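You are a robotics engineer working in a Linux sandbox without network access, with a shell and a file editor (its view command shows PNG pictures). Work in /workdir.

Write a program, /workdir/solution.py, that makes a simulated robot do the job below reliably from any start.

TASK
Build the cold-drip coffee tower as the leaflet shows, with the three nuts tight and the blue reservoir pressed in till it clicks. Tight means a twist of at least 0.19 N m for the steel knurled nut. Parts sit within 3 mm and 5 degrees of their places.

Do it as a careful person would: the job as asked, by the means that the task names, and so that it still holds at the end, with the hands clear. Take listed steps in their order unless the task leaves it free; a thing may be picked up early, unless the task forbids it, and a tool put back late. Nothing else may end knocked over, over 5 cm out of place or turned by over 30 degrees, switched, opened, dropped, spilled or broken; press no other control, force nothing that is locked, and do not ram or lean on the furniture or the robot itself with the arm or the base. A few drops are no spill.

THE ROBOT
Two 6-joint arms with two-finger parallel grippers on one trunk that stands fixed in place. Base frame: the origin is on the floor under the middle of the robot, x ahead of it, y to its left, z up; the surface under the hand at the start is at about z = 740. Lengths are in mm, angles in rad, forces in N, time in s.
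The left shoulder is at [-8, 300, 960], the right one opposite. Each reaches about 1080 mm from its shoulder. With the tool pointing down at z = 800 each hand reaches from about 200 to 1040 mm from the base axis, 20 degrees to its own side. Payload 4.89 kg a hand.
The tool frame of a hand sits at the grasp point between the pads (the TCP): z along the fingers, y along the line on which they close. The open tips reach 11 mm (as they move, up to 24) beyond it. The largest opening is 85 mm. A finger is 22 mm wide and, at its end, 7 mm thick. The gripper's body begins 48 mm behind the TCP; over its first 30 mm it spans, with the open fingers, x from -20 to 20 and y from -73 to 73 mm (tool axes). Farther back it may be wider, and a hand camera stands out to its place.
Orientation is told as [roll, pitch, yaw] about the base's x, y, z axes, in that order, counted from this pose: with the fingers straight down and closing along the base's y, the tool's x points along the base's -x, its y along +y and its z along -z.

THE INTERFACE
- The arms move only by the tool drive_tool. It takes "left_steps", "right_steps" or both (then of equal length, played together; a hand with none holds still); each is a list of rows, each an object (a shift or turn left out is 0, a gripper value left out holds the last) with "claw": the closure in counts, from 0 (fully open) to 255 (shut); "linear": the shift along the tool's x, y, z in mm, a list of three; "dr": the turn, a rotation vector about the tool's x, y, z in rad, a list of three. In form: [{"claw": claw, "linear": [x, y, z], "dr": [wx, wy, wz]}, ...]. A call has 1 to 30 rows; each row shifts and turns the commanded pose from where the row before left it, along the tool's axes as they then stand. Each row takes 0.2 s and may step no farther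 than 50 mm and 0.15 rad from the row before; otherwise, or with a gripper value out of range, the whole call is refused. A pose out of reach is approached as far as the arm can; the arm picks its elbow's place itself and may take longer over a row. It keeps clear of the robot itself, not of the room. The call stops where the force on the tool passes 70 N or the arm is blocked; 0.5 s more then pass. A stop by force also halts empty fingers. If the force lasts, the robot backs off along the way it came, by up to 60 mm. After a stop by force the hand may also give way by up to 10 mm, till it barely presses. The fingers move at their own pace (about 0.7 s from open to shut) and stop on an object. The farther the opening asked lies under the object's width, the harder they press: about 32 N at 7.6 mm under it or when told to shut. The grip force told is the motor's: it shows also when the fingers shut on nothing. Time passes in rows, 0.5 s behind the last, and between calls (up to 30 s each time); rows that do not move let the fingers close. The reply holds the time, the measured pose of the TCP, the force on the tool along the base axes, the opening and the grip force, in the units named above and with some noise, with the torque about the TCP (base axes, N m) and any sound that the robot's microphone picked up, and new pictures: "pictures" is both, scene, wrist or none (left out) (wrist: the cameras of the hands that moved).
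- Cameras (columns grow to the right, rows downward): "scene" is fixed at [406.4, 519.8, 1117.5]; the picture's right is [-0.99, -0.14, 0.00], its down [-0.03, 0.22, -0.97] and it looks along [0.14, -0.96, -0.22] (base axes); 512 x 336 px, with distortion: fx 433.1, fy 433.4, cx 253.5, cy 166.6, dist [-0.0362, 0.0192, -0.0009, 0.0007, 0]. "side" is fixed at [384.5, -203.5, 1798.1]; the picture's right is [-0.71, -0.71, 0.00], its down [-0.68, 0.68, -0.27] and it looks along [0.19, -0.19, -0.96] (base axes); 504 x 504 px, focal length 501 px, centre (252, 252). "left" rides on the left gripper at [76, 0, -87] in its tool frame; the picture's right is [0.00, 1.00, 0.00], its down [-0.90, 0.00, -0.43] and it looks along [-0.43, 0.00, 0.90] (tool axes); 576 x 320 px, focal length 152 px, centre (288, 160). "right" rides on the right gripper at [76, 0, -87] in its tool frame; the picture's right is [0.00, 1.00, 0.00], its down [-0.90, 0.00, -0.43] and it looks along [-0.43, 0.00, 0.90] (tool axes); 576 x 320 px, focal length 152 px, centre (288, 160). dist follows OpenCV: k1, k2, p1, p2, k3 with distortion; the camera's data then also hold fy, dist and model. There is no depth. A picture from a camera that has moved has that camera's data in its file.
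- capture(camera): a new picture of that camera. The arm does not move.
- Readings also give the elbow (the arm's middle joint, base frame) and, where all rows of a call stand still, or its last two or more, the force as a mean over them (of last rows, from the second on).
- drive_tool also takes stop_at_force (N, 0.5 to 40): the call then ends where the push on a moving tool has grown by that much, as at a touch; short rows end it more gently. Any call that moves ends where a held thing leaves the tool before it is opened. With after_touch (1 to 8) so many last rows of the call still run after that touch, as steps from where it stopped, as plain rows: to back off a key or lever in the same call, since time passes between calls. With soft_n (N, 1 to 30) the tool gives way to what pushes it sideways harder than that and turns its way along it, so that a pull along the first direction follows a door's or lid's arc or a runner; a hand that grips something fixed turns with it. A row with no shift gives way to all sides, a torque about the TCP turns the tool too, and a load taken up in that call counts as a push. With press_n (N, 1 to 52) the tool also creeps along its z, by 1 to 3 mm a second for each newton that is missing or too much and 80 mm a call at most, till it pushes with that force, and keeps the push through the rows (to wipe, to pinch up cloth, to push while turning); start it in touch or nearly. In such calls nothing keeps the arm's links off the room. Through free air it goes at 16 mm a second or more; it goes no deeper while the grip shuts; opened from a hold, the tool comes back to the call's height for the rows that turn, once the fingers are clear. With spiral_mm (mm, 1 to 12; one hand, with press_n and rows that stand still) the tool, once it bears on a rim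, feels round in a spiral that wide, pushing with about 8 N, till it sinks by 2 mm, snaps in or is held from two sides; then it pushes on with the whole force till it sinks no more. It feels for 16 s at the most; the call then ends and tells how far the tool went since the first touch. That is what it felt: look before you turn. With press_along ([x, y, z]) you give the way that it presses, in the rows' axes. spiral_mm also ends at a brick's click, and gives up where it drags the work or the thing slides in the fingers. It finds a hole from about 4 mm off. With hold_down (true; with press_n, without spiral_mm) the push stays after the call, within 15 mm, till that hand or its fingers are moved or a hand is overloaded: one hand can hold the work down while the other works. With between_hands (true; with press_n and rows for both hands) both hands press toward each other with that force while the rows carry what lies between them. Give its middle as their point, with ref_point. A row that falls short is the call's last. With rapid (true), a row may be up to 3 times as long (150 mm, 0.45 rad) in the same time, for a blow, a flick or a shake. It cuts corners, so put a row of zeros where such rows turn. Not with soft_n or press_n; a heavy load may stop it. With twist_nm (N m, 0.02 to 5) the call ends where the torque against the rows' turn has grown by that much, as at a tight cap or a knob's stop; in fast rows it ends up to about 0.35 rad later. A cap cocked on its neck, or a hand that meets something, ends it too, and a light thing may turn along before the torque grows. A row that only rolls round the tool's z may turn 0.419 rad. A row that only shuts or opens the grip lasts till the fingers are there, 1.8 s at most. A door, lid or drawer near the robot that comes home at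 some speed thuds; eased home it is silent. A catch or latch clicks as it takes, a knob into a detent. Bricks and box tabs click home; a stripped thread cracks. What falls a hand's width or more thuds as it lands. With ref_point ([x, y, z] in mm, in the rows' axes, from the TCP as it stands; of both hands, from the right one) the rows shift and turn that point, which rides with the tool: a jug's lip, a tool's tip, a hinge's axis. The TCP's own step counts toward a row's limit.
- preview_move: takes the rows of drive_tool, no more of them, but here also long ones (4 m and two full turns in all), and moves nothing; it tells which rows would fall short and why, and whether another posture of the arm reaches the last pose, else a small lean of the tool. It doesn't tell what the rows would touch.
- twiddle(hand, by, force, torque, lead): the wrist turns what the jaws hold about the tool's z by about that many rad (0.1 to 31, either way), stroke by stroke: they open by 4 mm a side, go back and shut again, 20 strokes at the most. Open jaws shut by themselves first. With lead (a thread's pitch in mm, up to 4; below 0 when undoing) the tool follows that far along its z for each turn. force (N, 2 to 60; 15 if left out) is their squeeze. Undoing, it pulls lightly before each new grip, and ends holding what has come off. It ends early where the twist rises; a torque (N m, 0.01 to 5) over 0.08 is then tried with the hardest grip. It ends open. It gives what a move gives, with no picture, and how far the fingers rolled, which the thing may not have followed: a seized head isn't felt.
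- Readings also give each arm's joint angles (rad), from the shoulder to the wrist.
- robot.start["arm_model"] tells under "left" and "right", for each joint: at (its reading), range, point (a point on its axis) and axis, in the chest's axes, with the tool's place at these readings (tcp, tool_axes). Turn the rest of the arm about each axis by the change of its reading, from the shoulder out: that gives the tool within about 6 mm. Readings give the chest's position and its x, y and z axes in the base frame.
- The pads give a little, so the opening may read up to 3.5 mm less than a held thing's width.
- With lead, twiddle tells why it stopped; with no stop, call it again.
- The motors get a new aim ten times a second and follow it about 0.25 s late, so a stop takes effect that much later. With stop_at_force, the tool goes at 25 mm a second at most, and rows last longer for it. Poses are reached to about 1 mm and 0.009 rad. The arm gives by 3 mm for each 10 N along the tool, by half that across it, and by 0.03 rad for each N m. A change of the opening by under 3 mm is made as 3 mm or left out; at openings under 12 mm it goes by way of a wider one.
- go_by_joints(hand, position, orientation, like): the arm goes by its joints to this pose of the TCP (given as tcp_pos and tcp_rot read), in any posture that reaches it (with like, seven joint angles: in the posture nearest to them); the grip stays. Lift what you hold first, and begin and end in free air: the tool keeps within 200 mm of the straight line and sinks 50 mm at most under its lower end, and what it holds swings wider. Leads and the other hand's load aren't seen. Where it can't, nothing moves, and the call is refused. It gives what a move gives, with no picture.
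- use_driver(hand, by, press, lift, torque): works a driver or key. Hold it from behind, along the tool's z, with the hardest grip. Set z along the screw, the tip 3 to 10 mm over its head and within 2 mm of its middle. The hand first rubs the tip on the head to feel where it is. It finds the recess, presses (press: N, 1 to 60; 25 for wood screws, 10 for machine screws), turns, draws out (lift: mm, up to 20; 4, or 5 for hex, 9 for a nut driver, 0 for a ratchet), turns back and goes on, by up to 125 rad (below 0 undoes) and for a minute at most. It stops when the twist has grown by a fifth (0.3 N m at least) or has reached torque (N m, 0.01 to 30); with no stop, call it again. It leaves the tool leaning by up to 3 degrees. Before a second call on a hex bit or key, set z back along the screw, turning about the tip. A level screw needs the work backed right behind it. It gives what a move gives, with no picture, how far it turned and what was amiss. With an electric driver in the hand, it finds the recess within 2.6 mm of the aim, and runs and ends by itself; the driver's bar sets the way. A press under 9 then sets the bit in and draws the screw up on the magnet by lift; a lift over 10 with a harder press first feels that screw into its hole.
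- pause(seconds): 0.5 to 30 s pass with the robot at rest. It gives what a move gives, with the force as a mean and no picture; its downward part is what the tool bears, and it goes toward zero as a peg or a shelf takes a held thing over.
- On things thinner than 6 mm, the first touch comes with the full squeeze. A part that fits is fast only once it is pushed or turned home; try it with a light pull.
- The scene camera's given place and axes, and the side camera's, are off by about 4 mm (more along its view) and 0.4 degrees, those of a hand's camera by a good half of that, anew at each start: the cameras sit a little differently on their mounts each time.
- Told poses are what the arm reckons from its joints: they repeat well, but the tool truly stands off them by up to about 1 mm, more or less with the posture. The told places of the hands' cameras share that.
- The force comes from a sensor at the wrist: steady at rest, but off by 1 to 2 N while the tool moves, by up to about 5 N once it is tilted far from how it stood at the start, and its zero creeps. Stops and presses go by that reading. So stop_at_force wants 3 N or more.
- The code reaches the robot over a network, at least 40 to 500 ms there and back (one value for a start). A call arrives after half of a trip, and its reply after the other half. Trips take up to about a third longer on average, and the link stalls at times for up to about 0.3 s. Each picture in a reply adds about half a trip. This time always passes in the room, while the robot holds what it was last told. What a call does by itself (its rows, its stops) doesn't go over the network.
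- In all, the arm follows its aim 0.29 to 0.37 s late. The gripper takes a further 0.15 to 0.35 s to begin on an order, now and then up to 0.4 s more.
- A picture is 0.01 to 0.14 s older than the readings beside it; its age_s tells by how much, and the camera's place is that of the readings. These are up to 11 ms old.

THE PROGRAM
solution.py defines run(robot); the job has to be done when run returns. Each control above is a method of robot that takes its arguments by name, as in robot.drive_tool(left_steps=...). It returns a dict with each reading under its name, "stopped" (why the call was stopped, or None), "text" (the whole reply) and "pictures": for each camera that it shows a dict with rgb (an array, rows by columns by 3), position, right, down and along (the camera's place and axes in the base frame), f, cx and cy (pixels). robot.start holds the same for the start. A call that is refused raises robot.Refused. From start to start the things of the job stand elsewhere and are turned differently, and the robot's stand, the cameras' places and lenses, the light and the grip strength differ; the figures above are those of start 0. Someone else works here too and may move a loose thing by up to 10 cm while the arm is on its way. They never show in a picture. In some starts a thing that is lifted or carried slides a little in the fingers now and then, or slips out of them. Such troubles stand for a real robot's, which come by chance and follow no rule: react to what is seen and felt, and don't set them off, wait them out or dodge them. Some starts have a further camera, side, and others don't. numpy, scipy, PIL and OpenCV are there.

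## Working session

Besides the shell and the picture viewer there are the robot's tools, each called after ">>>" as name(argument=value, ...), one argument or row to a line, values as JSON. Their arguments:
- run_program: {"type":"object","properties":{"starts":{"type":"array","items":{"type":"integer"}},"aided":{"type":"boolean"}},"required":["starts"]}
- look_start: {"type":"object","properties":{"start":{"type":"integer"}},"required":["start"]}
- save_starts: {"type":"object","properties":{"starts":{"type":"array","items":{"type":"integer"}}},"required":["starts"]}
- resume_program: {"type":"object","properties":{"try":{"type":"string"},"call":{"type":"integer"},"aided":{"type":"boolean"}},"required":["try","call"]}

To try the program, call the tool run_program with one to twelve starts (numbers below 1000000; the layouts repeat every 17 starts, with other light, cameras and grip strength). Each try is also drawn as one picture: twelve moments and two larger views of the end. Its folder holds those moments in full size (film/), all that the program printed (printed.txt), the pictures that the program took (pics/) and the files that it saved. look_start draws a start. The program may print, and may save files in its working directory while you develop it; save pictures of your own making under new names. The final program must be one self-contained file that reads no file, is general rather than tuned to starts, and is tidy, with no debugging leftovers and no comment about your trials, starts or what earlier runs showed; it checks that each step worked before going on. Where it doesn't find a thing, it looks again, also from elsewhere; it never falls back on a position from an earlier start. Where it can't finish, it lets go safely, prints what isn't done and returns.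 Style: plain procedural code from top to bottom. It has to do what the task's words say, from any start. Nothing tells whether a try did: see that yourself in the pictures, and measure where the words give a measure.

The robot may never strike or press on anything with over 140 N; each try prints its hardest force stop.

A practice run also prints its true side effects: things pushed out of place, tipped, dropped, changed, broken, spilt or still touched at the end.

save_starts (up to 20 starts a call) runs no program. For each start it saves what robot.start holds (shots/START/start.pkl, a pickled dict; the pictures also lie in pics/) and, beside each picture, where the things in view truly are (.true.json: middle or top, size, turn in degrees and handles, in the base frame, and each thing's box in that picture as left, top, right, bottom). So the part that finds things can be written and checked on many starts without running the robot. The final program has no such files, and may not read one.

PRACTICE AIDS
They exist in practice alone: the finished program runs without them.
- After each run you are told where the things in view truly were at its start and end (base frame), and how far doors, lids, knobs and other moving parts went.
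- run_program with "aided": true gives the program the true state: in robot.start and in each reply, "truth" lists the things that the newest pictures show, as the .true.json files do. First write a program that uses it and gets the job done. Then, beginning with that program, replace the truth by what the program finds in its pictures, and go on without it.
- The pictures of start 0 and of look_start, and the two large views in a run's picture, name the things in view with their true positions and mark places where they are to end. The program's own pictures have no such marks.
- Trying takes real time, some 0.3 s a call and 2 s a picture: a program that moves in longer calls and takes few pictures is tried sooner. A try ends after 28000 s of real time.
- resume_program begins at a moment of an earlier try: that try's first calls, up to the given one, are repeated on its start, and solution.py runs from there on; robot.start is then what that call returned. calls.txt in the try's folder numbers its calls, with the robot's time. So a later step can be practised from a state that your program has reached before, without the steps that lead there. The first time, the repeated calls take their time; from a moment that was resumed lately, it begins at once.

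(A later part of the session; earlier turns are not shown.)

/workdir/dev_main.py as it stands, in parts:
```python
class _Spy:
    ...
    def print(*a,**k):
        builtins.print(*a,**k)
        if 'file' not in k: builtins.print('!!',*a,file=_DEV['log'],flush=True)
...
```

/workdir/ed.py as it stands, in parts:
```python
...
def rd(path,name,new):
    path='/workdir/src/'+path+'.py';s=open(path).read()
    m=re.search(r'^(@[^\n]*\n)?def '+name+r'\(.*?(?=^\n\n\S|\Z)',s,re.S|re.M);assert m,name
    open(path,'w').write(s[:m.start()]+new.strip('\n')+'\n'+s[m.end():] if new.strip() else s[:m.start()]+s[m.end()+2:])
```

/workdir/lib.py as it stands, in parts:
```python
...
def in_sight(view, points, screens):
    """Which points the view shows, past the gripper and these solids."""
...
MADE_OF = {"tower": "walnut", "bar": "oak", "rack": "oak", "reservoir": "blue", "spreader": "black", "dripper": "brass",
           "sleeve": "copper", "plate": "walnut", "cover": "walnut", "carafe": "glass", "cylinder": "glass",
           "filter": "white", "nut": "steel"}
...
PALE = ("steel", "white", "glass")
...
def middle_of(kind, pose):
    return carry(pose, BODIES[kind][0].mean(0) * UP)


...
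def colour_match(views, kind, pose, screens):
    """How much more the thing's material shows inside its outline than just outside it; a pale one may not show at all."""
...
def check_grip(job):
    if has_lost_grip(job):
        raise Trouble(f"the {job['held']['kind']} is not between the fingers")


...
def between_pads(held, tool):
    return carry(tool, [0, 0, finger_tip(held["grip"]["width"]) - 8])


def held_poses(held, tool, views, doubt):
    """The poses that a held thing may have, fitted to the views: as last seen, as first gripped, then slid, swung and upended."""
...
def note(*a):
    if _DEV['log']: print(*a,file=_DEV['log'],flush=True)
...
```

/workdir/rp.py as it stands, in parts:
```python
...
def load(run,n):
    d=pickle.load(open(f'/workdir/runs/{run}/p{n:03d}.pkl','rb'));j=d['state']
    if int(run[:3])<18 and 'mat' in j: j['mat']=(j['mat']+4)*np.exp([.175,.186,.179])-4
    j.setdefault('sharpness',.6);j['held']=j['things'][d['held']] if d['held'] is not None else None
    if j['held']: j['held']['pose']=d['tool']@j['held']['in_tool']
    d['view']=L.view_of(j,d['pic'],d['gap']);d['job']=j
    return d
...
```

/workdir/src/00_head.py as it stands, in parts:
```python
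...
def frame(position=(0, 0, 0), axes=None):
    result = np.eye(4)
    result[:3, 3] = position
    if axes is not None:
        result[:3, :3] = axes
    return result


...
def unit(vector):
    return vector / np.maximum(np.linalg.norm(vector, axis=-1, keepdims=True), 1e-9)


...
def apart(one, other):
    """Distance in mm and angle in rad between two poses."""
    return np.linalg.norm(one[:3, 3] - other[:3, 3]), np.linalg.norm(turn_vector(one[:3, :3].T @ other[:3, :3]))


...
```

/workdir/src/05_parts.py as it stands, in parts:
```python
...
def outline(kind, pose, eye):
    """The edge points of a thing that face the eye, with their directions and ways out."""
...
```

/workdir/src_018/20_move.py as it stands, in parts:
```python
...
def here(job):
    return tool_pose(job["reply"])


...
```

```bash
cd /workdir && grep false /tmp/o.txt | sed 's/| best[^|]*|/|/' | head -60
```

```text
false 167 15 2 caraf U 0 e0 2.8 | ev#4 e12.0 +0.06 d10 a0.00 s10.2/10.2
false 167 48 2 cylin U 0 e0 1.3 | ev#15 e4.1 +0.07 d1 a0.10 s0.1/0.8
false 167 49 3 cylin U 0 e0 0.9 | ev#15 e3.3 +0.07 d1 a0.10 s0.0/0.9
false 169 90 1 plate U -30 e0 1.1 | ev#15 e5.3 +0.07 d1 a0.05 s-2.1/2.1
false 169 92 3 plate U -30 e0 1.0 | ev#15 e4.8 +0.14 d1 a0.05 s-1.8/1.8
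false 170 16 3 caraf U 0 e0 1.0 | ev#15 e5.2 +0.10 d2 a0.10 s-0.4/1.7
false 170 48 2 cylin U 0 e0 0.6 | ev#15 e4.4 +0.06 d1 a0.10 s0.0/0.8
false 170 49 3 cylin U 0 e0 1.2 | ev#15 e4.9 +0.05 d1 a0.09 s0.0/0.8
false 171 20 1 sleev U -38 e0 0.6 | ev#15 e2.5 +0.09 d0 a0.03 s0.0/1.3
false 171 21 2 sleev U -38 e0 0.5 | ev#15 e4.0 +0.55 d0 a0.04 s-0.1/1.9
false 171 22 3 sleev U -38 e0 0.4 | ev#15 e5.6 +0.42 d0 a0.06 s-0.2/2.8
false 171 47 1 plate U -15 e0 0.2 | ev#15 e2.1 +0.05 d1 a0.03 s-0.9/0.9
false 1710 15 2 caraf U 0 e0 1.6 | ev#6 e13.1 +0.05 d12 a0.00 s12.3/12.3
false 1710 48 2 cylin U 0 e0 1.2 | ev#15 e3.8 +0.06 d1 a0.10 s-0.0/0.8
false 1711 72 3 cylin U 0 e0 0.9 | ev#15 e4.9 +0.05 d1 a0.10 s0.1/0.9
false 1714 83 2 cylin U 0 e0 0.8 | ev#15 e4.8 +0.06 d1 a0.10 s0.0/0.8
false 172 20 1 sleev U 38 e0 1.2 | ev#15 e5.2 +0.13 d1 a0.08 s1.0/2.1
false 173 42 2 plate U -15 e0 0.3 | ev#15 e4.7 +0.09 d2 a0.07 s-2.3/2.5
false 176 33 2 sleev U 38 e0 0.3 | ev#18 e10.3 +0.10 d0 a0.18 s-0.6/3.2
false 176 49 3 cylin U 0 e0 0.9 | ev#15 e4.0 +0.05 d1 a0.09 s0.1/0.7
false 178 59 1 sleev U 38 e0 1.1 | ev#13 e17.5 +0.09 d1 a0.30 s2.8/5.9
false 178 60 2 sleev U 38 e0 0.6 | ev#13 e18.0 +0.15 d0 a0.30 s2.5/5.7
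false 178 84 1 sleev U -30 e0 1.4 | ev#5 e10.6 +0.08 d11 a0.01 s10.8/10.8
false 178 85 2 sleev U -30 e0 1.1 | ev#14 e9.5 +0.11 d0 a0.12 s0.7/5.2
false 178 86 3 sleev U -30 e0 1.6 | ev#14 e10.3 +0.43 d0 a0.15 s0.8/5.7
false 178 139 1 sleev U 38 e0 1.3 | ev#13 e16.7 +0.07 d0 a0.29 s2.4/5.5
false 178 140 2 sleev U 38 e0 1.3 | ev#13 e16.7 +0.07 d1 a0.29 s2.7/5.8
false 178 199 2 sleev U 38 e0 0.9 | ev#18 e10.3 +0.10 d0 a0.18 s-0.4/3.2
false 1813 61 3 cylin U 0 e0 1.0 | ev#15 e4.8 +0.05 d1 a0.10 s0.1/1.0
false 1815 47 1 cylin U 0 e0 1.6 | ev#15 e5.6 +0.07 d1 a0.10 s0.2/0.8
false 1815 48 2 cylin U 0 e0 1.3 | ev#15 e4.9 +0.11 d1 a0.10 s0.2/0.8
false 1815 49 3 cylin U 0 e0 2.0 | ev#14 e4.9 +0.08 d1 a0.13 s0.0/1.0
false 1816 59 3 cylin U 0 e0 2.0 | ev#15 e5.6 +0.06 d1 a0.09 s0.2/0.9
false 182 26 1 sleev U 38 e0 1.1 | ev#15 e6.8 +0.15 d0 a0.10 s0.6/2.3
false 182 56 2 cylin U 0 e0 1.7 | ev#14 e5.9 +0.06 d1 a0.13 s0.2/1.0
false 1826 70 2 sleev U -15 e0 1.2 | ev#2 e3.5 +0.11 d3 a0.02 s2.8/2.8
false 1826 71 3 sleev U -15 e0 1.2 | ev#2 e3.3 +0.08 d3 a0.02 s2.5/2.5
false 1826 88 1 sleev U -15 e0 1.6 | ev#9 e23.6 +0.06 d23 a0.04 s22.8/22.9
false 1826 89 2 sleev U -15 e0 1.1 | ev#3 e4.6 +0.09 d4 a0.01 s4.2/4.2
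false 1826 90 3 sleev U -15 e0 1.6 | ev#11 e29.2 +0.12 d29 a0.02 s29.0/29.0
false 1829 16 3 caraf U 0 e0 0.3 | ev#15 e4.9 +0.09 d1 a0.09 s-0.4/1.6
false 1829 43 3 plate U -15 e0 0.6 | ev#15 e2.9 +0.05 d1 a0.04 s-1.1/1.1
false 183 43 1 plate U -15 e0 1.0 | ev#15 e4.9 +0.08 d1 a0.06 s-1.8/1.8
false 183 44 2 plate U -15 e0 0.7 | ev#15 e4.4 +0.07 d1 a0.06 s-1.9/2.1
false 183 54 1 cylin U 0 e0 2.3 | ev#14 e7.8 +0.06 d1 a0.14 s0.1/0.9
false 183 56 3 cylin U 0 e0 1.8 | ev#15 e5.4 +0.06 d1 a0.09 s0.1/0.7
false 184 85 1 sleev U -15 e0 1.2 | ev#3 e4.1 +0.07 d4 a0.01 s3.7/3.7
false 186 48 2 cylin U 0 e0 1.0 | ev#15 e4.8 +0.05 d1 a0.09 s0.1/0.8
false 186 49 3 cylin U 0 e0 0.7 | ev#14 e5.7 +0.05 d1 a0.12 s-0.0/1.1
false 186 69 1 sleev U 15 e0 1.3 | ev#3 e2.8 +0.05 d3 a0.01 s3.3/3.4
false 186 130 1 dripp U 15 e0 0.6 | ev#15 e2.4 +0.05 d0 a0.04 s0.1/0.4
false 187 48 2 cylin U 0 e0 1.0 | ev#15 e4.6 +0.05 d1 a0.10 s0.1/0.7
false 187 49 3 cylin U 0 e0 1.0 | ev#15 e4.5 +0.08 d1 a0.09 s0.1/0.8
false 188 128 2 sleev U 0 e0 1.7 | ev#3 e5.6 +0.05 d4 a0.01 s3.8/3.8
```

```bash
cd /workdir && cat > th5.py <<'EOF'
import pickle,numpy as np,itertools
C=[c for c in pickle.load(open('data/handall.pk','rb')) if c['err'].min()<20]
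def run(b,kd,ka,ns,kp,show=False):
    tot=0;bad=0
    for c in C:
        pen=b+kd*np.minimum(c['d'],30)+(kp if c['kind']=='plate' else ka)*np.minimum(c['a'],.35)+ns*(c['sink']<0.6*c['disp'])*c['up']*(c['a']<1)
        pen[0]=0;pen[1]=1
        e=np.argmax(c['ev']-pen);x=c['err'][e]-c['err'].min()
        tot+=min(max(x-1.5,0),8);bad+=x>2.5
        if show and x>2.5: print(c['run'][1:3]+c['run'][9:],c['n'],c['cnt'],c['kind'],c['lean'],f"e0 {c['err'][0]:.1f} min {c['err'].min():.1f} chosen #{e} e{c['err'][e]:.1f} +{c['ev'][e]-c['ev'][0]:.2f} pen {pen[e]:.2f}")
    return tot,bad
R=[(run(*p),p) for p in itertools.product((.03,.04,.055,.07,.09),(.0015,.003),(.25,.6,1.0),(0,.1,.2),(0,.25))]
R.sort()
for r in R[:12]: print(np.round(r[0],1),r[1])
print('now',run(.04,.0015,.25,0,.25))
run(*R[0][1],True)
EOF
python3 th5.py
```

```text
[50.6 14. ] (0.055, 0.003, 0.25, 0.1, 0.25)
[50.6 14. ] (0.055, 0.003, 0.25, 0.2, 0.25)
[50.6 12. ] (0.055, 0.003, 0.25, 0.1, 0)
[50.6 12. ] (0.055, 0.003, 0.25, 0.2, 0)
[52.6 15. ] (0.07, 0.0015, 0.25, 0.1, 0.25)
[52.6 15. ] (0.07, 0.0015, 0.25, 0.2, 0.25)
[52.6 13. ] (0.07, 0.0015, 0.25, 0.1, 0)
[52.6 13. ] (0.07, 0.0015, 0.25, 0.2, 0)
[52.8 16. ] (0.07, 0.003, 0.25, 0.1, 0.25)
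[52.8 16. ] (0.07, 0.003, 0.25, 0.2, 0.25)
[52.8 14. ] (0.07, 0.003, 0.25, 0.1, 0)
[52.8 14. ] (0.07, 0.003, 0.25, 0.2, 0)
now (np.float64(132.05810632917627), np.int64(35))
169 76 2 sleeve -15 e0 3.5 min 1.0 chosen #0 e3.5 +0.00 pen 0.00
171 21 2 sleeve -38 e0 0.5 min 0.5 chosen #15 e4.0 +0.55 pen 0.17
171 22 3 sleeve -38 e0 0.4 min 0.4 chosen #15 e5.6 +0.42 pen 0.17
1711 21 2 sleeve 38 e0 7.1 min 3.5 chosen #0 e7.1 +0.00 pen 0.00
1711 22 3 sleeve 38 e0 6.1 min 2.5 chosen #0 e6.1 +0.00 pen 0.00
1714 21 2 sleeve 38 e0 28.4 min 3.6 chosen #2 e24.9 +0.15 pen 0.07
178 86 3 sleeve -30 e0 1.6 min 1.6 chosen #14 e10.3 +0.43 pen 0.19
1815 42 2 plate -15 e0 3.4 min 0.3 chosen #0 e3.4 +0.00 pen 0.00
1815 43 3 plate -15 e0 1.8 min 0.7 chosen #4 e3.9 +0.14 pen 0.07
1826 89 2 sleeve -15 e0 1.1 min 1.0 chosen #3 e4.6 +0.09 pen 0.07
1826 90 3 sleeve -15 e0 1.6 min 1.6 chosen #5 e10.0 +0.11 pen 0.09
1826 98 2 plate -30 e0 9.9 min 2.3 chosen #2 e6.4 +0.09 pen 0.07
1826 99 3 plate -30 e0 9.6 min 2.7 chosen #2 e5.7 +0.10 pen 0.07
187 91 2 plate -15 e0 6.6 min 0.2 chosen #0 e6.6 +0.00 pen 0.00
```

```bash
cd /workdir && python3 - <<'EOF'
from ed import *
rd('60_act','see_in_hand','''def unlikeliness(held, pads, known, pose):
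    """How much has to speak for a held thing having shifted from a known pose to this one; its weight mostly takes it down."""
    kind, (distance, angle) = held["kind"], apart(frame(pads), pose @ np.linalg.inv(known) @ frame(pads))
    way = middle_of(kind, pose) - middle_of(kind, known)
    stood = abs((held["taken"]["tool"] @ held["gripped"])[2, 2]) > 0.995
    return 0.055 + 0.003 * min(distance, 30) + 0.25 * min(angle, 0.35) * (kind != "plate") + 0.1 * (stood and unit(way)[2] > -0.6)


def see_in_hand(job, views, doubt=0.4):
    """Corrects how the held thing sits between the fingers."""
    check_grip(job)
    held, tool = job["held"], here(job)
    kind, pads, views = held["kind"], between_pads(held, tool), [dict(view, pose=tool @ job["mount"]) for view in views]
    poses, scores = zip(*held_poses(held, tool, views, doubt))
    if MADE_OF[kind] not in PALE:
        scores = [score + 0.3 * colour_match(views, kind, pose, []) for pose, score in zip(poses, scores)]
    shown = np.array([in_sight(views[-1], outline(kind, pose, views[-1]["pose"][:3, 3])[0], []).sum() for pose in poses])
    evidence = shown * (np.array(scores) - 0.55 * max(scores)) / (shown[0] + 30)
    evidence[1:] -= [0.02] + [min(unlikeliness(held, pads, known, pose) for known in poses[:2]) for pose in poses[2:]]
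    best = np.argmax(evidence)
    note(f"  in hand {scores[0]:.2f}", np.round(poses[0][:3, 3] - (tool @ held["in_tool"])[:3, 3], 1), *[f"-> #{best} +{evidence[best] - evidence[0]:.2f} {np.round(poses[best][:3, 3] - poses[0][:3, 3], 1)} a{apart(poses[best], poses[0])[1]:.2f}"] * int(best > 0))  # dev
    held["in_tool"] = np.linalg.inv(tool) @ poses[best]
''')
EOF
grep -n "def unit" -A3 src/*.py; cat src/00_head.py src/05_parts.py src/10_arm.py src/20_move.py
```

```text
src/00_head.py:41:def unit(vector):
src/00_head.py-42-    return vector / np.maximum(np.linalg.norm(vector, axis=-1, keepdims=True), 1e-9)
src/00_head.py-43-
src/00_head.py-44-
"""Builds the cold-drip coffee tower with the right arm, guided by its wrist camera and force sensor."""
from functools import lru_cache
from itertools import product

import cv2
import numpy as np
from scipy.ndimage import gaussian_filter, map_coordinates
from scipy.optimize import least_squares
from scipy.signal import fftconvolve
from scipy.sparse.csgraph import dijkstra
from scipy.spatial import ConvexHull
from scipy.spatial.transform import Rotation

UP = np.array([0.0, 0.0, 1.0])
TABLE = 740.0
POINTING_DOWN = np.diag([-1.0, 1.0, -1.0])


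class Trouble(Exception):
    """A step did not work out."""


# ---------------------------------------------------------------- frames

def frame(position=(0, 0, 0), axes=None):
    result = np.eye(4)
    result[:3, 3] = position
    if axes is not None:
        result[:3, :3] = axes
    return result


def turn(vector):
    return Rotation.from_rotvec(vector).as_matrix()


def turn_vector(axes):
    return Rotation.from_matrix(axes).as_rotvec()


def unit(vector):
    return vector / np.maximum(np.linalg.norm(vector, axis=-1, keepdims=True), 1e-9)


def carry(pose, points):
    """Takes points from a pose's own frame to the outer frame."""
    return np.asarray(points, float) @ pose[:3, :3].T + pose[:3, 3]


def shifted(pose, shift):
    return frame(pose[:3, 3] + shift, pose[:3, :3])


def spun(pose, degrees):
    """The pose turned about its own z."""
    return pose @ frame(axes=turn(np.radians(degrees) * UP))


def tool_axes(yaw, lean):
    """Fingers down and turned by yaw; a positive lean (degrees) lowers the camera's side."""
    return turn(np.radians(yaw) * UP) @ turn([0, -np.radians(lean), 0]) @ POINTING_DOWN


def axes_along(axis):
    """The least turn that takes z to this axis."""
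    cross = np.cross(UP, unit(axis))
    if np.linalg.norm(cross) < 1e-6:
        return np.eye(3) if axis[2] > 0 else np.diag([1.0, -1.0, -1.0])
    return turn(unit(cross) * np.arctan2(np.linalg.norm(cross), unit(axis)[2]))


def between(start, end, share):
    return frame(start[:3, 3] + share * (end[:3, 3] - start[:3, 3]),
                 start[:3, :3] @ turn(share * turn_vector(start[:3, :3].T @ end[:3, :3])))


def apart(one, other):
    """Distance in mm and angle in rad between two poses."""
    return np.linalg.norm(one[:3, 3] - other[:3, 3]), np.linalg.norm(turn_vector(one[:3, :3].T @ other[:3, :3]))


def line(start, end, step=12.0, angle=0.08):
    """Poses along the straight way from start to end, without the start."""
    distance, rotation = apart(start, end)
    count = int(np.ceil(max(distance / step, rotation / angle, 1e-6)))
    return [between(start, end, (k + 1) / count) for k in range(count)]


# ---------------------------------------------------------------- the kit

# Turned parts, the right way up: their steps (radius, from, to) and the mouths of their bores (radius, height).
STEPS = {
    "carafe": [(28, 0, 72)],
    "sleeve": [(8, 0, 84)],
    "cylinder": [(11.5, 0, 16), (25, 16, 62)],
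    "filter": [(20.3, 0, 6), (2.7, 6, 25), (5.8, 25, 35)],
    "spreader": [(20, 0, 6.5), (26, 6.5, 18)],
    "nut": [(7.5, 0, 9), (12.3, 9, 19)],
    "dripper": [(2.3, 0, 11), (10.5, 11, 24), (17, 24, 41.5)],
    "reservoir": [(8, 0, 12), (28, 12, 78)],
    "cover": [(22, 0, 6.5), (29, 6.5, 12), (8.8, 12, 27.5)]}
MOUTHS = {"sleeve": [(5.0, 0), (5.0, 84)], "spreader": [(20.7, 18)], "nut": [(3.8, 0), (3.8, 19)], "dripper": [(8.6, 41.5)],
          "reservoir": [(25, 78)]}
SQUAT = ("nut", "spreader")
CYLINDER_BORE = 22.0
SPIGOTS = {"cylinder": 16, "dripper": 24, "reservoir": 12}
ROD_CIRCLE, ROD_TOP, BASE_TOP = 56.0, 226.5, 20.2
ARMS = [spun(frame(), angle) @ frame([ROD_CIRCLE, 0, 0]) for angle in (0, 120, 240)]
BAR_HOLES = [frame([x, 0, 0]) for x in (-85, 0, 85)]
RACK_PEGS = [frame([x, y, 0]) for x in (-47, 0, 47) for y in (-27.5, 27.5)]
KIT = ["bar", "rack", "carafe", "cylinder", "filter", "spreader", "dripper", "reservoir", "cover"] \
    + 6 * ["sleeve"] + 2 * ["plate"] + 3 * ["nut"]


def block(pose, half_sizes):
    return {"round": False, "pose": pose, "half": np.array(half_sizes, float)}


def drum(pose, radius, low, high, bore=-np.inf):
    return {"round": True, "pose": pose @ frame([0, 0, (low + high) / 2]), "bore": bore,
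            "half": np.array([radius, radius, (high - low) / 2])}


SOLIDS = {kind: [drum(frame(), *step) for step in steps] for kind, steps in STEPS.items()}
SOLIDS["plate"] = [drum(frame(), 31.3, 0, 12)] + [drum(arm, 13.4, 0, 12) for arm in ARMS] \
    + [block(arm @ frame([-16, 0, 6]), (16, 13.4, 6)) for arm in ARMS]
SOLIDS["tower"] = [drum(frame(), 74.9, 0, BASE_TOP)] + [drum(arm, 4, BASE_TOP, ROD_TOP) for arm in ARMS]
SOLIDS["bar"] = [block(frame([0, 0, 13]), (112.5, 24, 13))]
SOLIDS["rack"] = [block(frame([0, 0, 6]), (62.3, 42.3, 6))]
HOLES = {kind: [(frame([0, 0, height]), radius) for radius, height in MOUTHS.get(kind, [])] for kind in SOLIDS}
HOLES["plate"] = [(shifted(place, height * UP), radius) for height in (0, 12)
                  for place, radius in [(frame(), 12.7)] + [(arm, 4.7) for arm in ARMS]]
HOLES["tower"] = [(frame(BASE_TOP * UP), 29.3)]
HOLES["bar"] = [(shifted(hole, 26 * UP), radius) for hole, radius in zip(BAR_HOLES, (12.5, 8.8, 12.5))]


def solids_at(kind, pose):
    return [dict(solid, pose=pose @ solid["pose"]) for solid in SOLIDS[kind]]


def distance_to(solid, points):
    local = np.abs((points - solid["pose"][:3, 3]) @ solid["pose"][:3, :3])
    if solid["round"]:
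        radial = np.hypot(local[..., 0], local[..., 1])
        over = np.stack([np.maximum(radial - solid["half"][1], solid["bore"] - radial), local[..., 2] - solid["half"][2]], -1)
    else:
        over = local - solid["half"]
    return np.linalg.norm(np.maximum(over, 0), axis=-1) + np.minimum(over.max(-1), 0)


def first_hit(solid, eye, points, grown=0.0):
    """At which share of the way from the eye to each point the solid begins; infinite where it is missed."""
    axes, half = solid["pose"][:3, :3], solid["half"] + grown
    start, way = (eye - solid["pose"][:3, 3]) @ axes, (points - eye) @ axes + 1e-9
    near, far = (-np.sign(way) * half - start) / way, (np.sign(way) * half - start) / way
    if solid["round"]:
        square = (way[..., :2] ** 2).sum(-1)
        middle = -(way[..., :2] @ start[:2]) / square
        spread = middle ** 2 - (start[:2] @ start[:2] - half[0] ** 2) / square
        spread = np.where(spread > 0, np.sqrt(np.abs(spread)), -1.0)
        near[..., :2], far[..., :2] = (middle - spread)[..., None], (middle + spread)[..., None]
    near, far = near.max(-1), far.min(-1)
    return np.where((near < far) & (far > 0), near, np.inf)


def ring(radius, spacing=3.0):
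    """Unit vectors round a circle of this radius."""
    angles = np.linspace(0, 2 * np.pi, int(np.clip(2 * np.pi * radius / spacing, 12, 72)), endpoint=False)
    return np.c_[np.cos(angles), np.sin(angles), 0 * angles]


def creases(kind):
    """Points on the sharp edges of a kind of thing, each with the edge's direction and the way out of the thing."""
    rows = []
    for solid in SOLIDS[kind]:
        length, width, height = solid["half"]
        if solid["round"]:
            out = ring(length)
            rim = out * length
        else:
            sides = [([x, sign * width, 0], [0, sign, 0]) for sign in (-1, 1) for x in np.arange(2 - length, length, 4)] \
                + [([sign * length, y, 0], [sign, 0, 0]) for sign in (-1, 1) for y in np.arange(2 - width, width, 4)]
            rim, out = np.array(sides, float).transpose(1, 0, 2)
        for sign in (-1, 1):
            beside = carry(solid["pose"], rim + 0.5 * out + sign * (height - 0.5) * UP)
            bare = np.min([distance_to(other, beside) for other in SOLIDS[kind]], 0) > 0.1
            ways = out @ solid["pose"][:3, :3].T
            rows.append(np.stack([carry(solid["pose"], rim + sign * height * UP), np.cross(UP, ways), ways], 1)[bare])
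    for place, radius in HOLES[kind]:
        out = ring(radius, 2.0)
        rows.append(np.stack([place[:3, 3] + radius * out, np.cross(UP, out), -out], 1))
    return np.concatenate(rows)


CREASES = {kind: creases(kind) for kind in SOLIDS}


def outline(kind, pose, eye):
    """The edge points of a thing that face the eye, with their directions and ways out."""
    rows, local_eye = [CREASES[kind]], carry(np.linalg.inv(pose), eye)
    for solid in SOLIDS[kind]:
        radius, _, height = solid["half"]
        toward = (local_eye - solid["pose"][:3, 3]) * [1, 1, 0]
        share = radius / max(np.linalg.norm(toward), 1e-6)
        if solid["round"] and share < 0.9 and kind != "plate":
            levels = np.linspace(1.5 - height, height - 1.5, int(min(2 * height / 3 + 1, 36)))[:, None]
            for sign in (-1, 1):
                out = share * unit(toward) + sign * np.sqrt(1 - share ** 2) * np.cross(UP, unit(toward))
                points = solid["pose"][:3, 3] + radius * out + levels * UP
                rows.append(np.stack([points, 0 * points + UP, 0 * points + out], 1))
    rows = np.concatenate(rows)
    seen = np.min([first_hit(solid, local_eye, rows[:, 0], -0.25) for solid in SOLIDS[kind]], 0) >= 1
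    for place, radius in HOLES[kind] if kind == "plate" else ():
        rim = rows[:, 0] - place[:3, 3]
        far_face = rim + (local_eye - rows[:, 0]) * 12 / max(abs(local_eye[2] - place[2, 3]), 12)
        seen |= (np.linalg.norm(rim, axis=1) < radius + 0.1) & (np.linalg.norm(far_face[:, :2], axis=1) < radius - 0.5)
    rows = rows[seen] @ pose[:3, :3].T
    return rows[:, 0] + pose[:3, 3], rows[:, 1], rows[:, 2]


# ---------------------------------------------------------------- the arm's shape and reach

SHOULDER = np.array([60.0, -420.0, 960.0])
UPPER_ARM, FOREARM, WRIST_SIDE, WRIST_LINK, HAND = 425.0, 392.0, 134.0, 100.0, 242.0
JOINT_LOW = np.array([-2.6, -1.5, 0.3, -1.05, 0.25, -2.98])
JOINT_HIGH = np.array([1.5, 1.85, 2.72, 4.6, 2.53, 2.98])


def joints_for(poses):
    """The right arm's six joint angles for each tool pose; NaN where it is out of reach."""
    poses = np.reshape(poses, (-1, 4, 4))
    x, z = poses[:, :3, 0], poses[:, :3, 2]
    wrist = poses[:, :3, 3] - HAND * z - SHOULDER
    with np.errstate(invalid="ignore"):
        pan = np.arctan2(wrist[:, 1], wrist[:, 0]) - np.arcsin(WRIST_SIDE / np.hypot(wrist[:, 0], wrist[:, 1]))
        out = np.stack([np.cos(pan), np.sin(pan), 0 * pan], 1)
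        side = np.cross(UP, out)
        link = unit(np.cross(z, side))
        end = wrist - WRIST_LINK * link
        reach, height = (end * out).sum(1), end[:, 2]
        elbow = np.arccos((reach ** 2 + height ** 2 - UPPER_ARM ** 2 - FOREARM ** 2) / (2 * UPPER_ARM * FOREARM))
        lift = np.arctan2(reach, height) - np.arctan2(FOREARM * np.sin(elbow), UPPER_ARM + FOREARM * np.cos(elbow))
        pitch = lift + elbow - np.arctan2(-link[:, 2], (link * out).sum(1))
        swing = np.arccos((z * side).sum(1))
        roll = np.arctan2((x * np.cross(link, z)).sum(1), -(x * link).sum(1))
        joints = np.stack([pan, lift, elbow, pitch, swing, roll], 1)
        good = ((joints >= JOINT_LOW) & (joints <= JOINT_HIGH)).all(1) & ((wrist * out).sum(1) > 90) & (reach > 60)
    joints[~good] = np.nan
    return joints


def arm_points(joints):
    """Elbow, forearm's end, the wrist's two bends, the arm's sideways axis and the tool poses for rows of angles."""
    pan, lift, elbow, pitch, swing, roll = np.reshape(joints, (-1, 6)).T[:, :, None]
    out = np.concatenate([np.cos(pan), np.sin(pan), 0 * pan], 1)
    side = np.cross(UP, out)
    bend = SHOULDER + 7 * side + UPPER_ARM * (np.sin(lift) * out + np.cos(lift) * UP)
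    end = bend + FOREARM * (np.sin(lift + elbow) * out + np.cos(lift + elbow) * UP)
    link = np.cos(lift + elbow - pitch) * out - np.sin(lift + elbow - pitch) * UP
    knuckle = end + (WRIST_SIDE - 7) * side
    wrist = knuckle + WRIST_LINK * link
    z = np.sin(swing) * np.cross(side, link) + np.cos(swing) * side
    x = -np.cos(roll) * link + np.sin(roll) * np.cross(link, z)
    poses = np.tile(np.eye(4), (len(x), 1, 1))
    poses[:, :3] = np.stack([x, np.cross(z, x), z, wrist + HAND * z], 2)
    return bend, end, knuckle, wrist, side, poses


def arm_balls(joints):
    """Balls (x, y, z, radius) that cover the arm's links with a margin."""
    bend, end, knuckle, wrist, side, poses = arm_points(joints)
    link, z = unit(wrist - knuckle), poses[:, :3, 2]
    rods = [(bend, bend + 140 * side, 72, 3), (bend, end, 52, 12), (end - 20 * side, knuckle, 52, 6),
            (knuckle - 10 * link, wrist + 10 * link, 52, 5), (wrist - 20 * z, wrist + 60 * z, 48, 4)]
    balls = [np.c_[a + share * (b - a), np.full(len(a), radius)]
             for a, b, radius, count in rods for share in np.linspace(0, 1, count)]
    return np.stack(balls, 1)


def finger_tip(opening):
    """How far the finger tips reach beyond the TCP."""
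    return np.sqrt(57.15 ** 2 - (opening / 2 - 5.5) ** 2) - 32.9


def box_balls(low, high, radius, step):
    """Balls along the faces of a box, inside it."""
    ticks = [np.linspace(a + radius, b - radius, int(np.ceil(max(b - a - 2 * radius, 0) / step)) + 1)
             for a, b in zip(low, high)]
    grid = np.stack(np.meshgrid(*ticks, indexing="ij"), -1).reshape(-1, 3)
    grid = grid[((grid == grid.min(0)) | (grid == grid.max(0))).any(1)]
    return np.c_[grid, np.full(len(grid), radius)]


def link_balls(start, end, half_width):
    """Balls for a flat finger link that runs between two (y, z) points."""
    count = int(np.hypot(*np.subtract(end, start)) / 6) + 2
    return np.array([[x, y, z, 7.0] for y, z in np.linspace(start, end, count) for x in (6 - half_width, half_width - 6)])


@lru_cache(maxsize=64)
def hand_balls(opening):
    """Balls that cover the gripper and its camera, in the tool frame."""
    pad, tip = opening / 2, finger_tip(opening)
    crank = 0.8 * (1 - opening / 85) - 0.12
    knuckle, heel = (pad + 7.7, tip - 47), (pad + 28, tip - 53)
    crank_end = (31 + 32 * np.cos(crank), -86 + 32 * np.sin(crank))
    finger = np.concatenate([
        box_balls((-11, pad, tip - 37.5), (11, pad + 7.4, tip), 1.0, 5.5),
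        box_balls((-8, pad + 7.5, tip - 44), (8, pad + 13.5, tip - 7.5), 3.0, 6),
        link_balls(knuckle, heel, 14), link_balls(heel, crank_end, 14), link_balls(crank_end, (31, -86), 8),
        link_balls(knuckle, (13.2, -80), 17), link_balls((13.2, -72), (13.2, -80), 20),
        link_balls((0, -56), (15, -56), 12), link_balls((15, -56), (36, -85), 12)])
    camera = box_balls((-15, -15, -15), (15, 15, 15), 4.0, 8)
    camera[:, :3] = camera[:, :3] @ turn([0, -0.444, 0]).T + [82.5, 0, -101]
    ring = [[31 * np.cos(a), 31 * np.sin(a), z, 9.0] for a in np.linspace(0, 2 * np.pi, 20, False) for z in (-110, -122)]
    trunk = [[0, 0, z, 41.0] for z in (-142, -155, -170)] + [[0, 0, -69, 20.0], [0, 0, -90, 27.0], [0, 0, -115, 36.0]]
    stalk = [[x, 0, -147 + 0.47 * x, 8.0] for x in (42, 50, 58, 66)]
    return np.concatenate([finger, finger * [1, -1, 1, 1], camera, ring, trunk, stalk,
                           box_balls((-55, -18, -126), (-29, 18, -86), 3.0, 7)])


def clearance(poses, balls, solids, enough=25.0):
    """For each tool pose, the least room between the solids and the arm with these balls on its tool."""
    poses = np.reshape(poses, (-1, 4, 4))
    joints = joints_for(poses)
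    good = ~np.isnan(joints[:, 0])
    result = np.full(len(poses), -99.0)
    if not good.any():
        return result
    poses = poses[good]
    hand = balls[:, :3] @ poses[:, :3, :3].transpose(0, 2, 1) + poses[:, None, :3, 3]
    arm = arm_balls(joints[good])
    radii = np.tile(np.r_[balls[:, 3], arm[0, :, 3]], len(poses))
    centres = np.concatenate([hand, arm[..., :3]], 1).reshape(-1, 3)
    lows, highs = (np.ascontiguousarray(centres.T + sign * (radii + enough), np.float32) for sign in (-1, 1))
    lowest_corner, highest_corner = lows.min(1), highs.max(1)
    gaps = np.full(len(radii), enough)
    for solid in solids:
        extent = np.abs(solid["pose"][:3, :3]) @ solid["half"]
        low, high = solid["pose"][:3, 3] - extent, solid["pose"][:3, 3] + extent
        if (low < highest_corner).all() and (high > lowest_corner).all():
            near = np.nonzero(((lows < np.float32(high)[:, None]) & (highs > np.float32(low)[:, None])).all(0))[0]
            if len(near):
                gaps[near] = np.minimum(gaps[near], distance_to(solid, centres[near]) - radii[near])
    room = gaps.reshape(len(poses), -1).min(1)
    result[good] = room
    return result


# ---------------------------------------------------------------- moving

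def tool_pose(reply, hand="right"):
    return frame(reply[hand + "_tcp_pos"],
                 Rotation.from_euler("xyz", reply[hand + "_tcp_rot"]).as_matrix() @ POINTING_DOWN)


def here(job):
    return tool_pose(job["reply"])


def force(job):
    return np.array(job["reply"].get("right_mean force", job["reply"]["right_force"]), float)


def gap(job):
    return job["reply"]["right_finger_gap"]


def claw_for(opening):
    return int(np.clip(round(255 * (1 - opening / 85)), 0, 255))


def rows_through(start, poses):
    rows = []
    for pose in poses:
        step = np.linalg.inv(start) @ pose
        rows.append({"linear": step[:3, 3].tolist(), "dr": turn_vector(step[:3, :3]).tolist()})
        start = pose
    return rows


def drive(job, rows, **options):
    """Plays rows on the right arm and tells why it was stopped, if it was.

    The commanded pose is never told, so it is reckoned along, and drawn toward the measured one the farther it goes."""
    for first in range(0, len(rows), 30):
        job["reply"] = job["robot"].drive_tool(right_steps=rows[first:first + 30], **options)
        job["heard"] += str(job["reply"].get("heard", ""))
        aims = [job["aim"]]
        for row in rows[first:first + 30]:
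            aims.append(aims[-1] @ frame(row.get("linear", (0, 0, 0)), turn(row.get("dr", (0, 0, 0)))))
        if job["reply"]["stopped"]:
            way = [pose for start, end in zip(aims, aims[1:]) for pose in [start] + line(start, end, 0.3, 0.01)]
            aims.append(min(way, key=lambda pose: np.dot(apart(pose, here(job)), [1, 100])))
        gone, off = np.dot(apart(aims[0], aims[-1]), [1, 100]), np.dot(apart(aims[-1], here(job)), [1, 100])
        job["aim"] = between(aims[-1], here(job), 1.0 if off > 3 else min(0.3 * (gone > 0.01) + gone / 200, 0.8))
        if job["reply"]["stopped"]:
            break
    return job["reply"]["stopped"]


def follow(job, poses, rest=0, **options):
    """Goes through the poses in free air."""
    stopped = drive(job, rows_through(job["aim"], poses) + [{}] * rest, **options)
    if stopped:
        raise Trouble(stopped)


def move(job, goal, step=45.0, rest=0, **options):
    follow(job, line(job["aim"], goal, step, 0.14), rest, **options)


def nudged(job, shift):
    return shifted(job["aim"], shift)


def set_opening(job, opening):
    drive(job, [{"claw": claw_for(opening)}])


def joint_line(start, end):
    """Poses, a row apart, along which all joints turn evenly from start to end."""
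    first, last = joints_for([start, end])
    if np.isnan(first + last).any():
        return None
    fine = arm_points(np.linspace(first, last, 21))[-1]
    steps = np.array([apart(a, b) for a, b in zip(fine, fine[1:])])
    count = int(np.ceil(20 * max((steps / [42, 0.135]).max(), 1e-6)))
    return list(arm_points(np.linspace(first, last, count + 1))[-1][1:-1]) + [end]
```

```bash
cd /workdir && cat dev_main.py dev_hooks.py mk tsmoke.py; cat par.sh
```

```text
class _Spy:
    def __init__(s,r): s.r=r;s.start=r.start;s.Refused=r.Refused;s.calls=0;s.truth={}
    def __getattr__(s,n):
        f=getattr(s.r,n)
        def g(**k):
            s.calls+=1;o=f(**k)
            if 'truth' in o: s.truth=o['truth']
            return o
        return g
def _state(job):
    return _pk.loads(_pk.dumps({k:([{a:b for a,b in t.items() if a!='all'} for t in v] if k=='things' else v) for k,v in job.items() if k not in('robot','reply','held','view')}))
_run,_snap,_do=run,snap,do_step
_PICS=[]
def snap(job):
    p=_snap(job);h=job['held']
    _pk.dump(dict(pic=p,tool=here(job),gap=gap(job),state=_state(job),held=[t is h for t in job['things']].index(True) if h else None,truth=job['robot'].truth,call=job['robot'].calls),open(f"p{_DEV['n']:03d}.pkl",'wb'));_DEV['n']+=1
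    if len(job['things'])>1: note(f"  pic {_DEV['n']-1}")
    return p
def do_step(job,step):
    i=[s is step for s in LEAFLET].index(True)
    _pk.dump(_state(job),open(f'state{i}.pkl','wb'));note(f"== step {i} call {job['robot'].calls}")
    _do(job,step)
def run(robot):
    try: _run2(robot)
    except BaseException as e:
        import traceback;note('CRASH',traceback.format_exc()[-900:]);print('CRASH',repr(e)[:150])
def _run2(robot):
    np.set_printoptions(precision=3,suppress=True,linewidth=200)
    _DEV['log']=open('log.txt','w');spy=_Spy(robot)
    cfg=eval(open('/workdir/resume.txt').read() or 'None') if _os.path.exists('/workdir/resume.txt') else None
    import builtins
    global print
    def print(*a,**k):
        builtins.print(*a,**k)
        if 'file' not in k: builtins.print('!!',*a,file=_DEV['log'],flush=True)
    if not cfg: return _run(spy)
    folder,first,last,calls=cfg;spy.calls=calls
    job=_pk.load(open(f'/workdir/runs/{folder}/state{first}.pkl','rb'));job.update(robot=spy,reply=robot.start,held=None);job.setdefault("aim",here(job));job.setdefault("heard","")
    for step in LEAFLET[first:last+1]: do_step(job,step)


import pickle as _pk, os as _os
_DEV={'log':None,'n':0}
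def note(*a):
    if _DEV['log']: print(*a,file=_DEV['log'],flush=True)
def describe(job):
    return ' '.join(f"{t['kind'][:3]}{t['score']:.2f}"+(f"t{np.degrees(np.arccos(min(t['pose'][2,2],1))):.0f}" if t['pose'][2,2]<.999 else '') for t in job['things'] if not t.get('placed'))
def extra(job):
    return ' | '.join(l for l in job['reply']['text'].split('\n') if not any(w in l for w in ('tcp','left_','elbow','chest','joint','_force','time')))
def true_offset(job,thing):
    T=[t for t in getattr(job['robot'],'truth',[]) if thing['kind'] in t['name'].replace('reservoir cover','cover')]
    if not T: return ''
    t=min(T,key=lambda t:np.linalg.norm(np.r_[t['centre'][:2],t['foot_top_z'][0]]-thing['pose'][:3,3]))
    return f"TRUE {np.round(np.r_[t['centre'][:2],t['foot_top_z'][0]]-thing['pose'][:3,3],1)} t{t['tilt']}"
def dev_trouble(job):
    _DEV['troubles']=_DEV.get('troubles',0)+1
    if _DEV['troubles']>_DEV.get('most',9) or job['reply']['time']>_DEV.get('until',2700): raise SystemExit('dev abort')
def dev_drop(job,hold):
    if _DEV.get('drop'): _DEV['drop'](job,hold)
#!/bin/bash
# usage: ./mk [dev_main.py] -> solution.py (with dev lines); ./mk final -> clean
cd /workdir; cat src/*.py dev_hooks.py > lib.py
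if [ "$1" = final ]; then cat src/*.py | grep -v '  # dev$' > solution.py
elif [ -n "$1" ]; then cat lib.py "$1" > solution.py; else cp lib.py solution.py; fi
python3 -m py_compile solution.py
from rp import *
import time,re
L._DEV['log']=sys.stdout
run='017_start4';txt=open(f'runs/{run}/log.txt').read().split('== step ')[1:]
for i in (1,4,6,12,16):
    t=txt[i];n=int(re.findall(r'  opened[^\n]*\n(?:  feel[^\n]*\n)*  pic (\d+)\n  tower',t)[-1])
    for m in (n-1,):
        d=load(run,m);j=d['job'];h=j['held']
        if not h: continue
        h['gripped']=h['in_tool'];T=d['tool']
        j['reply']={'right_tcp_pos':T[:3,3],'right_tcp_rot':L.Rotation.from_matrix(T[:3,:3]@L.POINTING_DOWN).as_euler('xyz'),'right_finger_gap':d['gap']}
        t0=time.time();L.see_in_hand(j,[d['view']]);print(time.time()-t0)
        p=T@h['in_tool'];s=L.seat_of(j,L.LEAFLET[i]);g=L.frame(s[:3,3]+L.LEAFLET[i]['fall']*L.UP,L.axes_along(p[:3,2]).T@p[:3,:3]);L.tool_for(j,g)
    d=load(run,n);j=d['job'];j['fastened']=True;j['robot']=None;t0=time.time();print(L.seek_on_tower(j,L.LEAFLET[i],[d['view']]) is not None,time.time()-t0)
#!/bin/bash
# usage: par.sh script.py a b c d ...   (splits args over 2 procs)
export OMP_NUM_THREADS=1 OPENBLAS_NUM_THREADS=1; S=$1; shift; A=(); B=(); i=0
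for x in "$@"; do if ((i++%2)); then B+=($x); else A+=($x); fi; done
python3 $S ${A[@]} > /tmp/o1 2>&1 & python3 $S ${B[@]} > /tmp/o2 2>&1; wait; cat /tmp/o1 /tmp/o2
```

```bash
cd /workdir && ./mk dev_main.py && python3 tsmoke.py 2>&1 | tail -20; ls resume.txt; rm -rf src_019; cp -r src src_019; df -h /workdir | tail -1; du -sh runs
```

```text
Traceback (most recent call last):
  File "/workdir/tsmoke.py", line 12, in <module>
    t0=time.time();L.see_in_hand(j,[d['view']]);print(time.time()-t0)
                   ~~~~~~~~~~~~~^^^^^^^^^^^^^^^
  File "/workdir/lib.py", line 1734, in see_in_hand
    evidence[1:] -= [0.02] + [min(unlikeliness(held, pads, known, pose) for known in poses[:2]) for pose in poses[2:]]
                              ~~~^^^^^^^^^^^^^^^^^^^^^^^^^^^^^^^^^^^^^^^^^^^^^^^^^^^^^^^^^^^^^^
  File "/workdir/lib.py", line 1734, in <genexpr>
    evidence[1:] -= [0.02] + [min(unlikeliness(held, pads, known, pose) for known in poses[:2]) for pose in poses[2:]]
                                  ~~~~~~~~~~~~^^^^^^^^^^^^^^^^^^^^^^^^^
  File "/workdir/lib.py", line 1720, in unlikeliness
    stood = abs((held["taken"]["tool"] @ held["gripped"])[2, 2]) > 0.995
                 ~~~~~~~~~~~~~^^^^^^^^
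KeyError: 'tool'
/dev/vda        252G  6.5G   75G   8% /
4.7G	runs
ls: cannot access 'resume.txt': No such file or directory
```

```bash
cd /workdir && sed -i "s/017_start4/018_start4/" tsmoke.py && python3 tsmoke.py 2>&1 | tail -20; python3 -m pyflakes solution.py 2>/dev/null | head
```

```text
0.0949101448059082
  tower 0.69 [ 0.3  0.  -0.1] [ 0.    -0.001  0.   ]
  tower 0.69 [ 0.3  0.  -0.1] [ 0.    -0.001  0.   ]
  seen 0.72 rest 0.67 [ 0.4 -0.3  0.5] 0.7
  seated 
True 0.15980935096740723
  in hand 0.65 [-0. -0. -0.]
0.07049083709716797
  tower 0.68 [ 0.3 -0.6 -0.2] [-0.002 -0.     0.004]
  tower 0.66 [ 0.4 -0.6 -0.1] [-0.002 -0.     0.004]
  seen 0.98 rest 0.86 [-0.1  0.2 -0.4] 0.5
  seated 
True 0.19698047637939453
  in hand 0.76 [0. 0. 0.]
0.10366034507751465
  tower 0.87 [-0.1 -0.3  0.1] [ 0.    -0.    -0.001]
  tower 0.48 [-0.  -0.1  0.2] [ 0.    -0.     0.003]
  seen 1.23 rest 0.72 [1.5 0.8 0.3] 1.7
  seated 
True 0.14044713973999023
```

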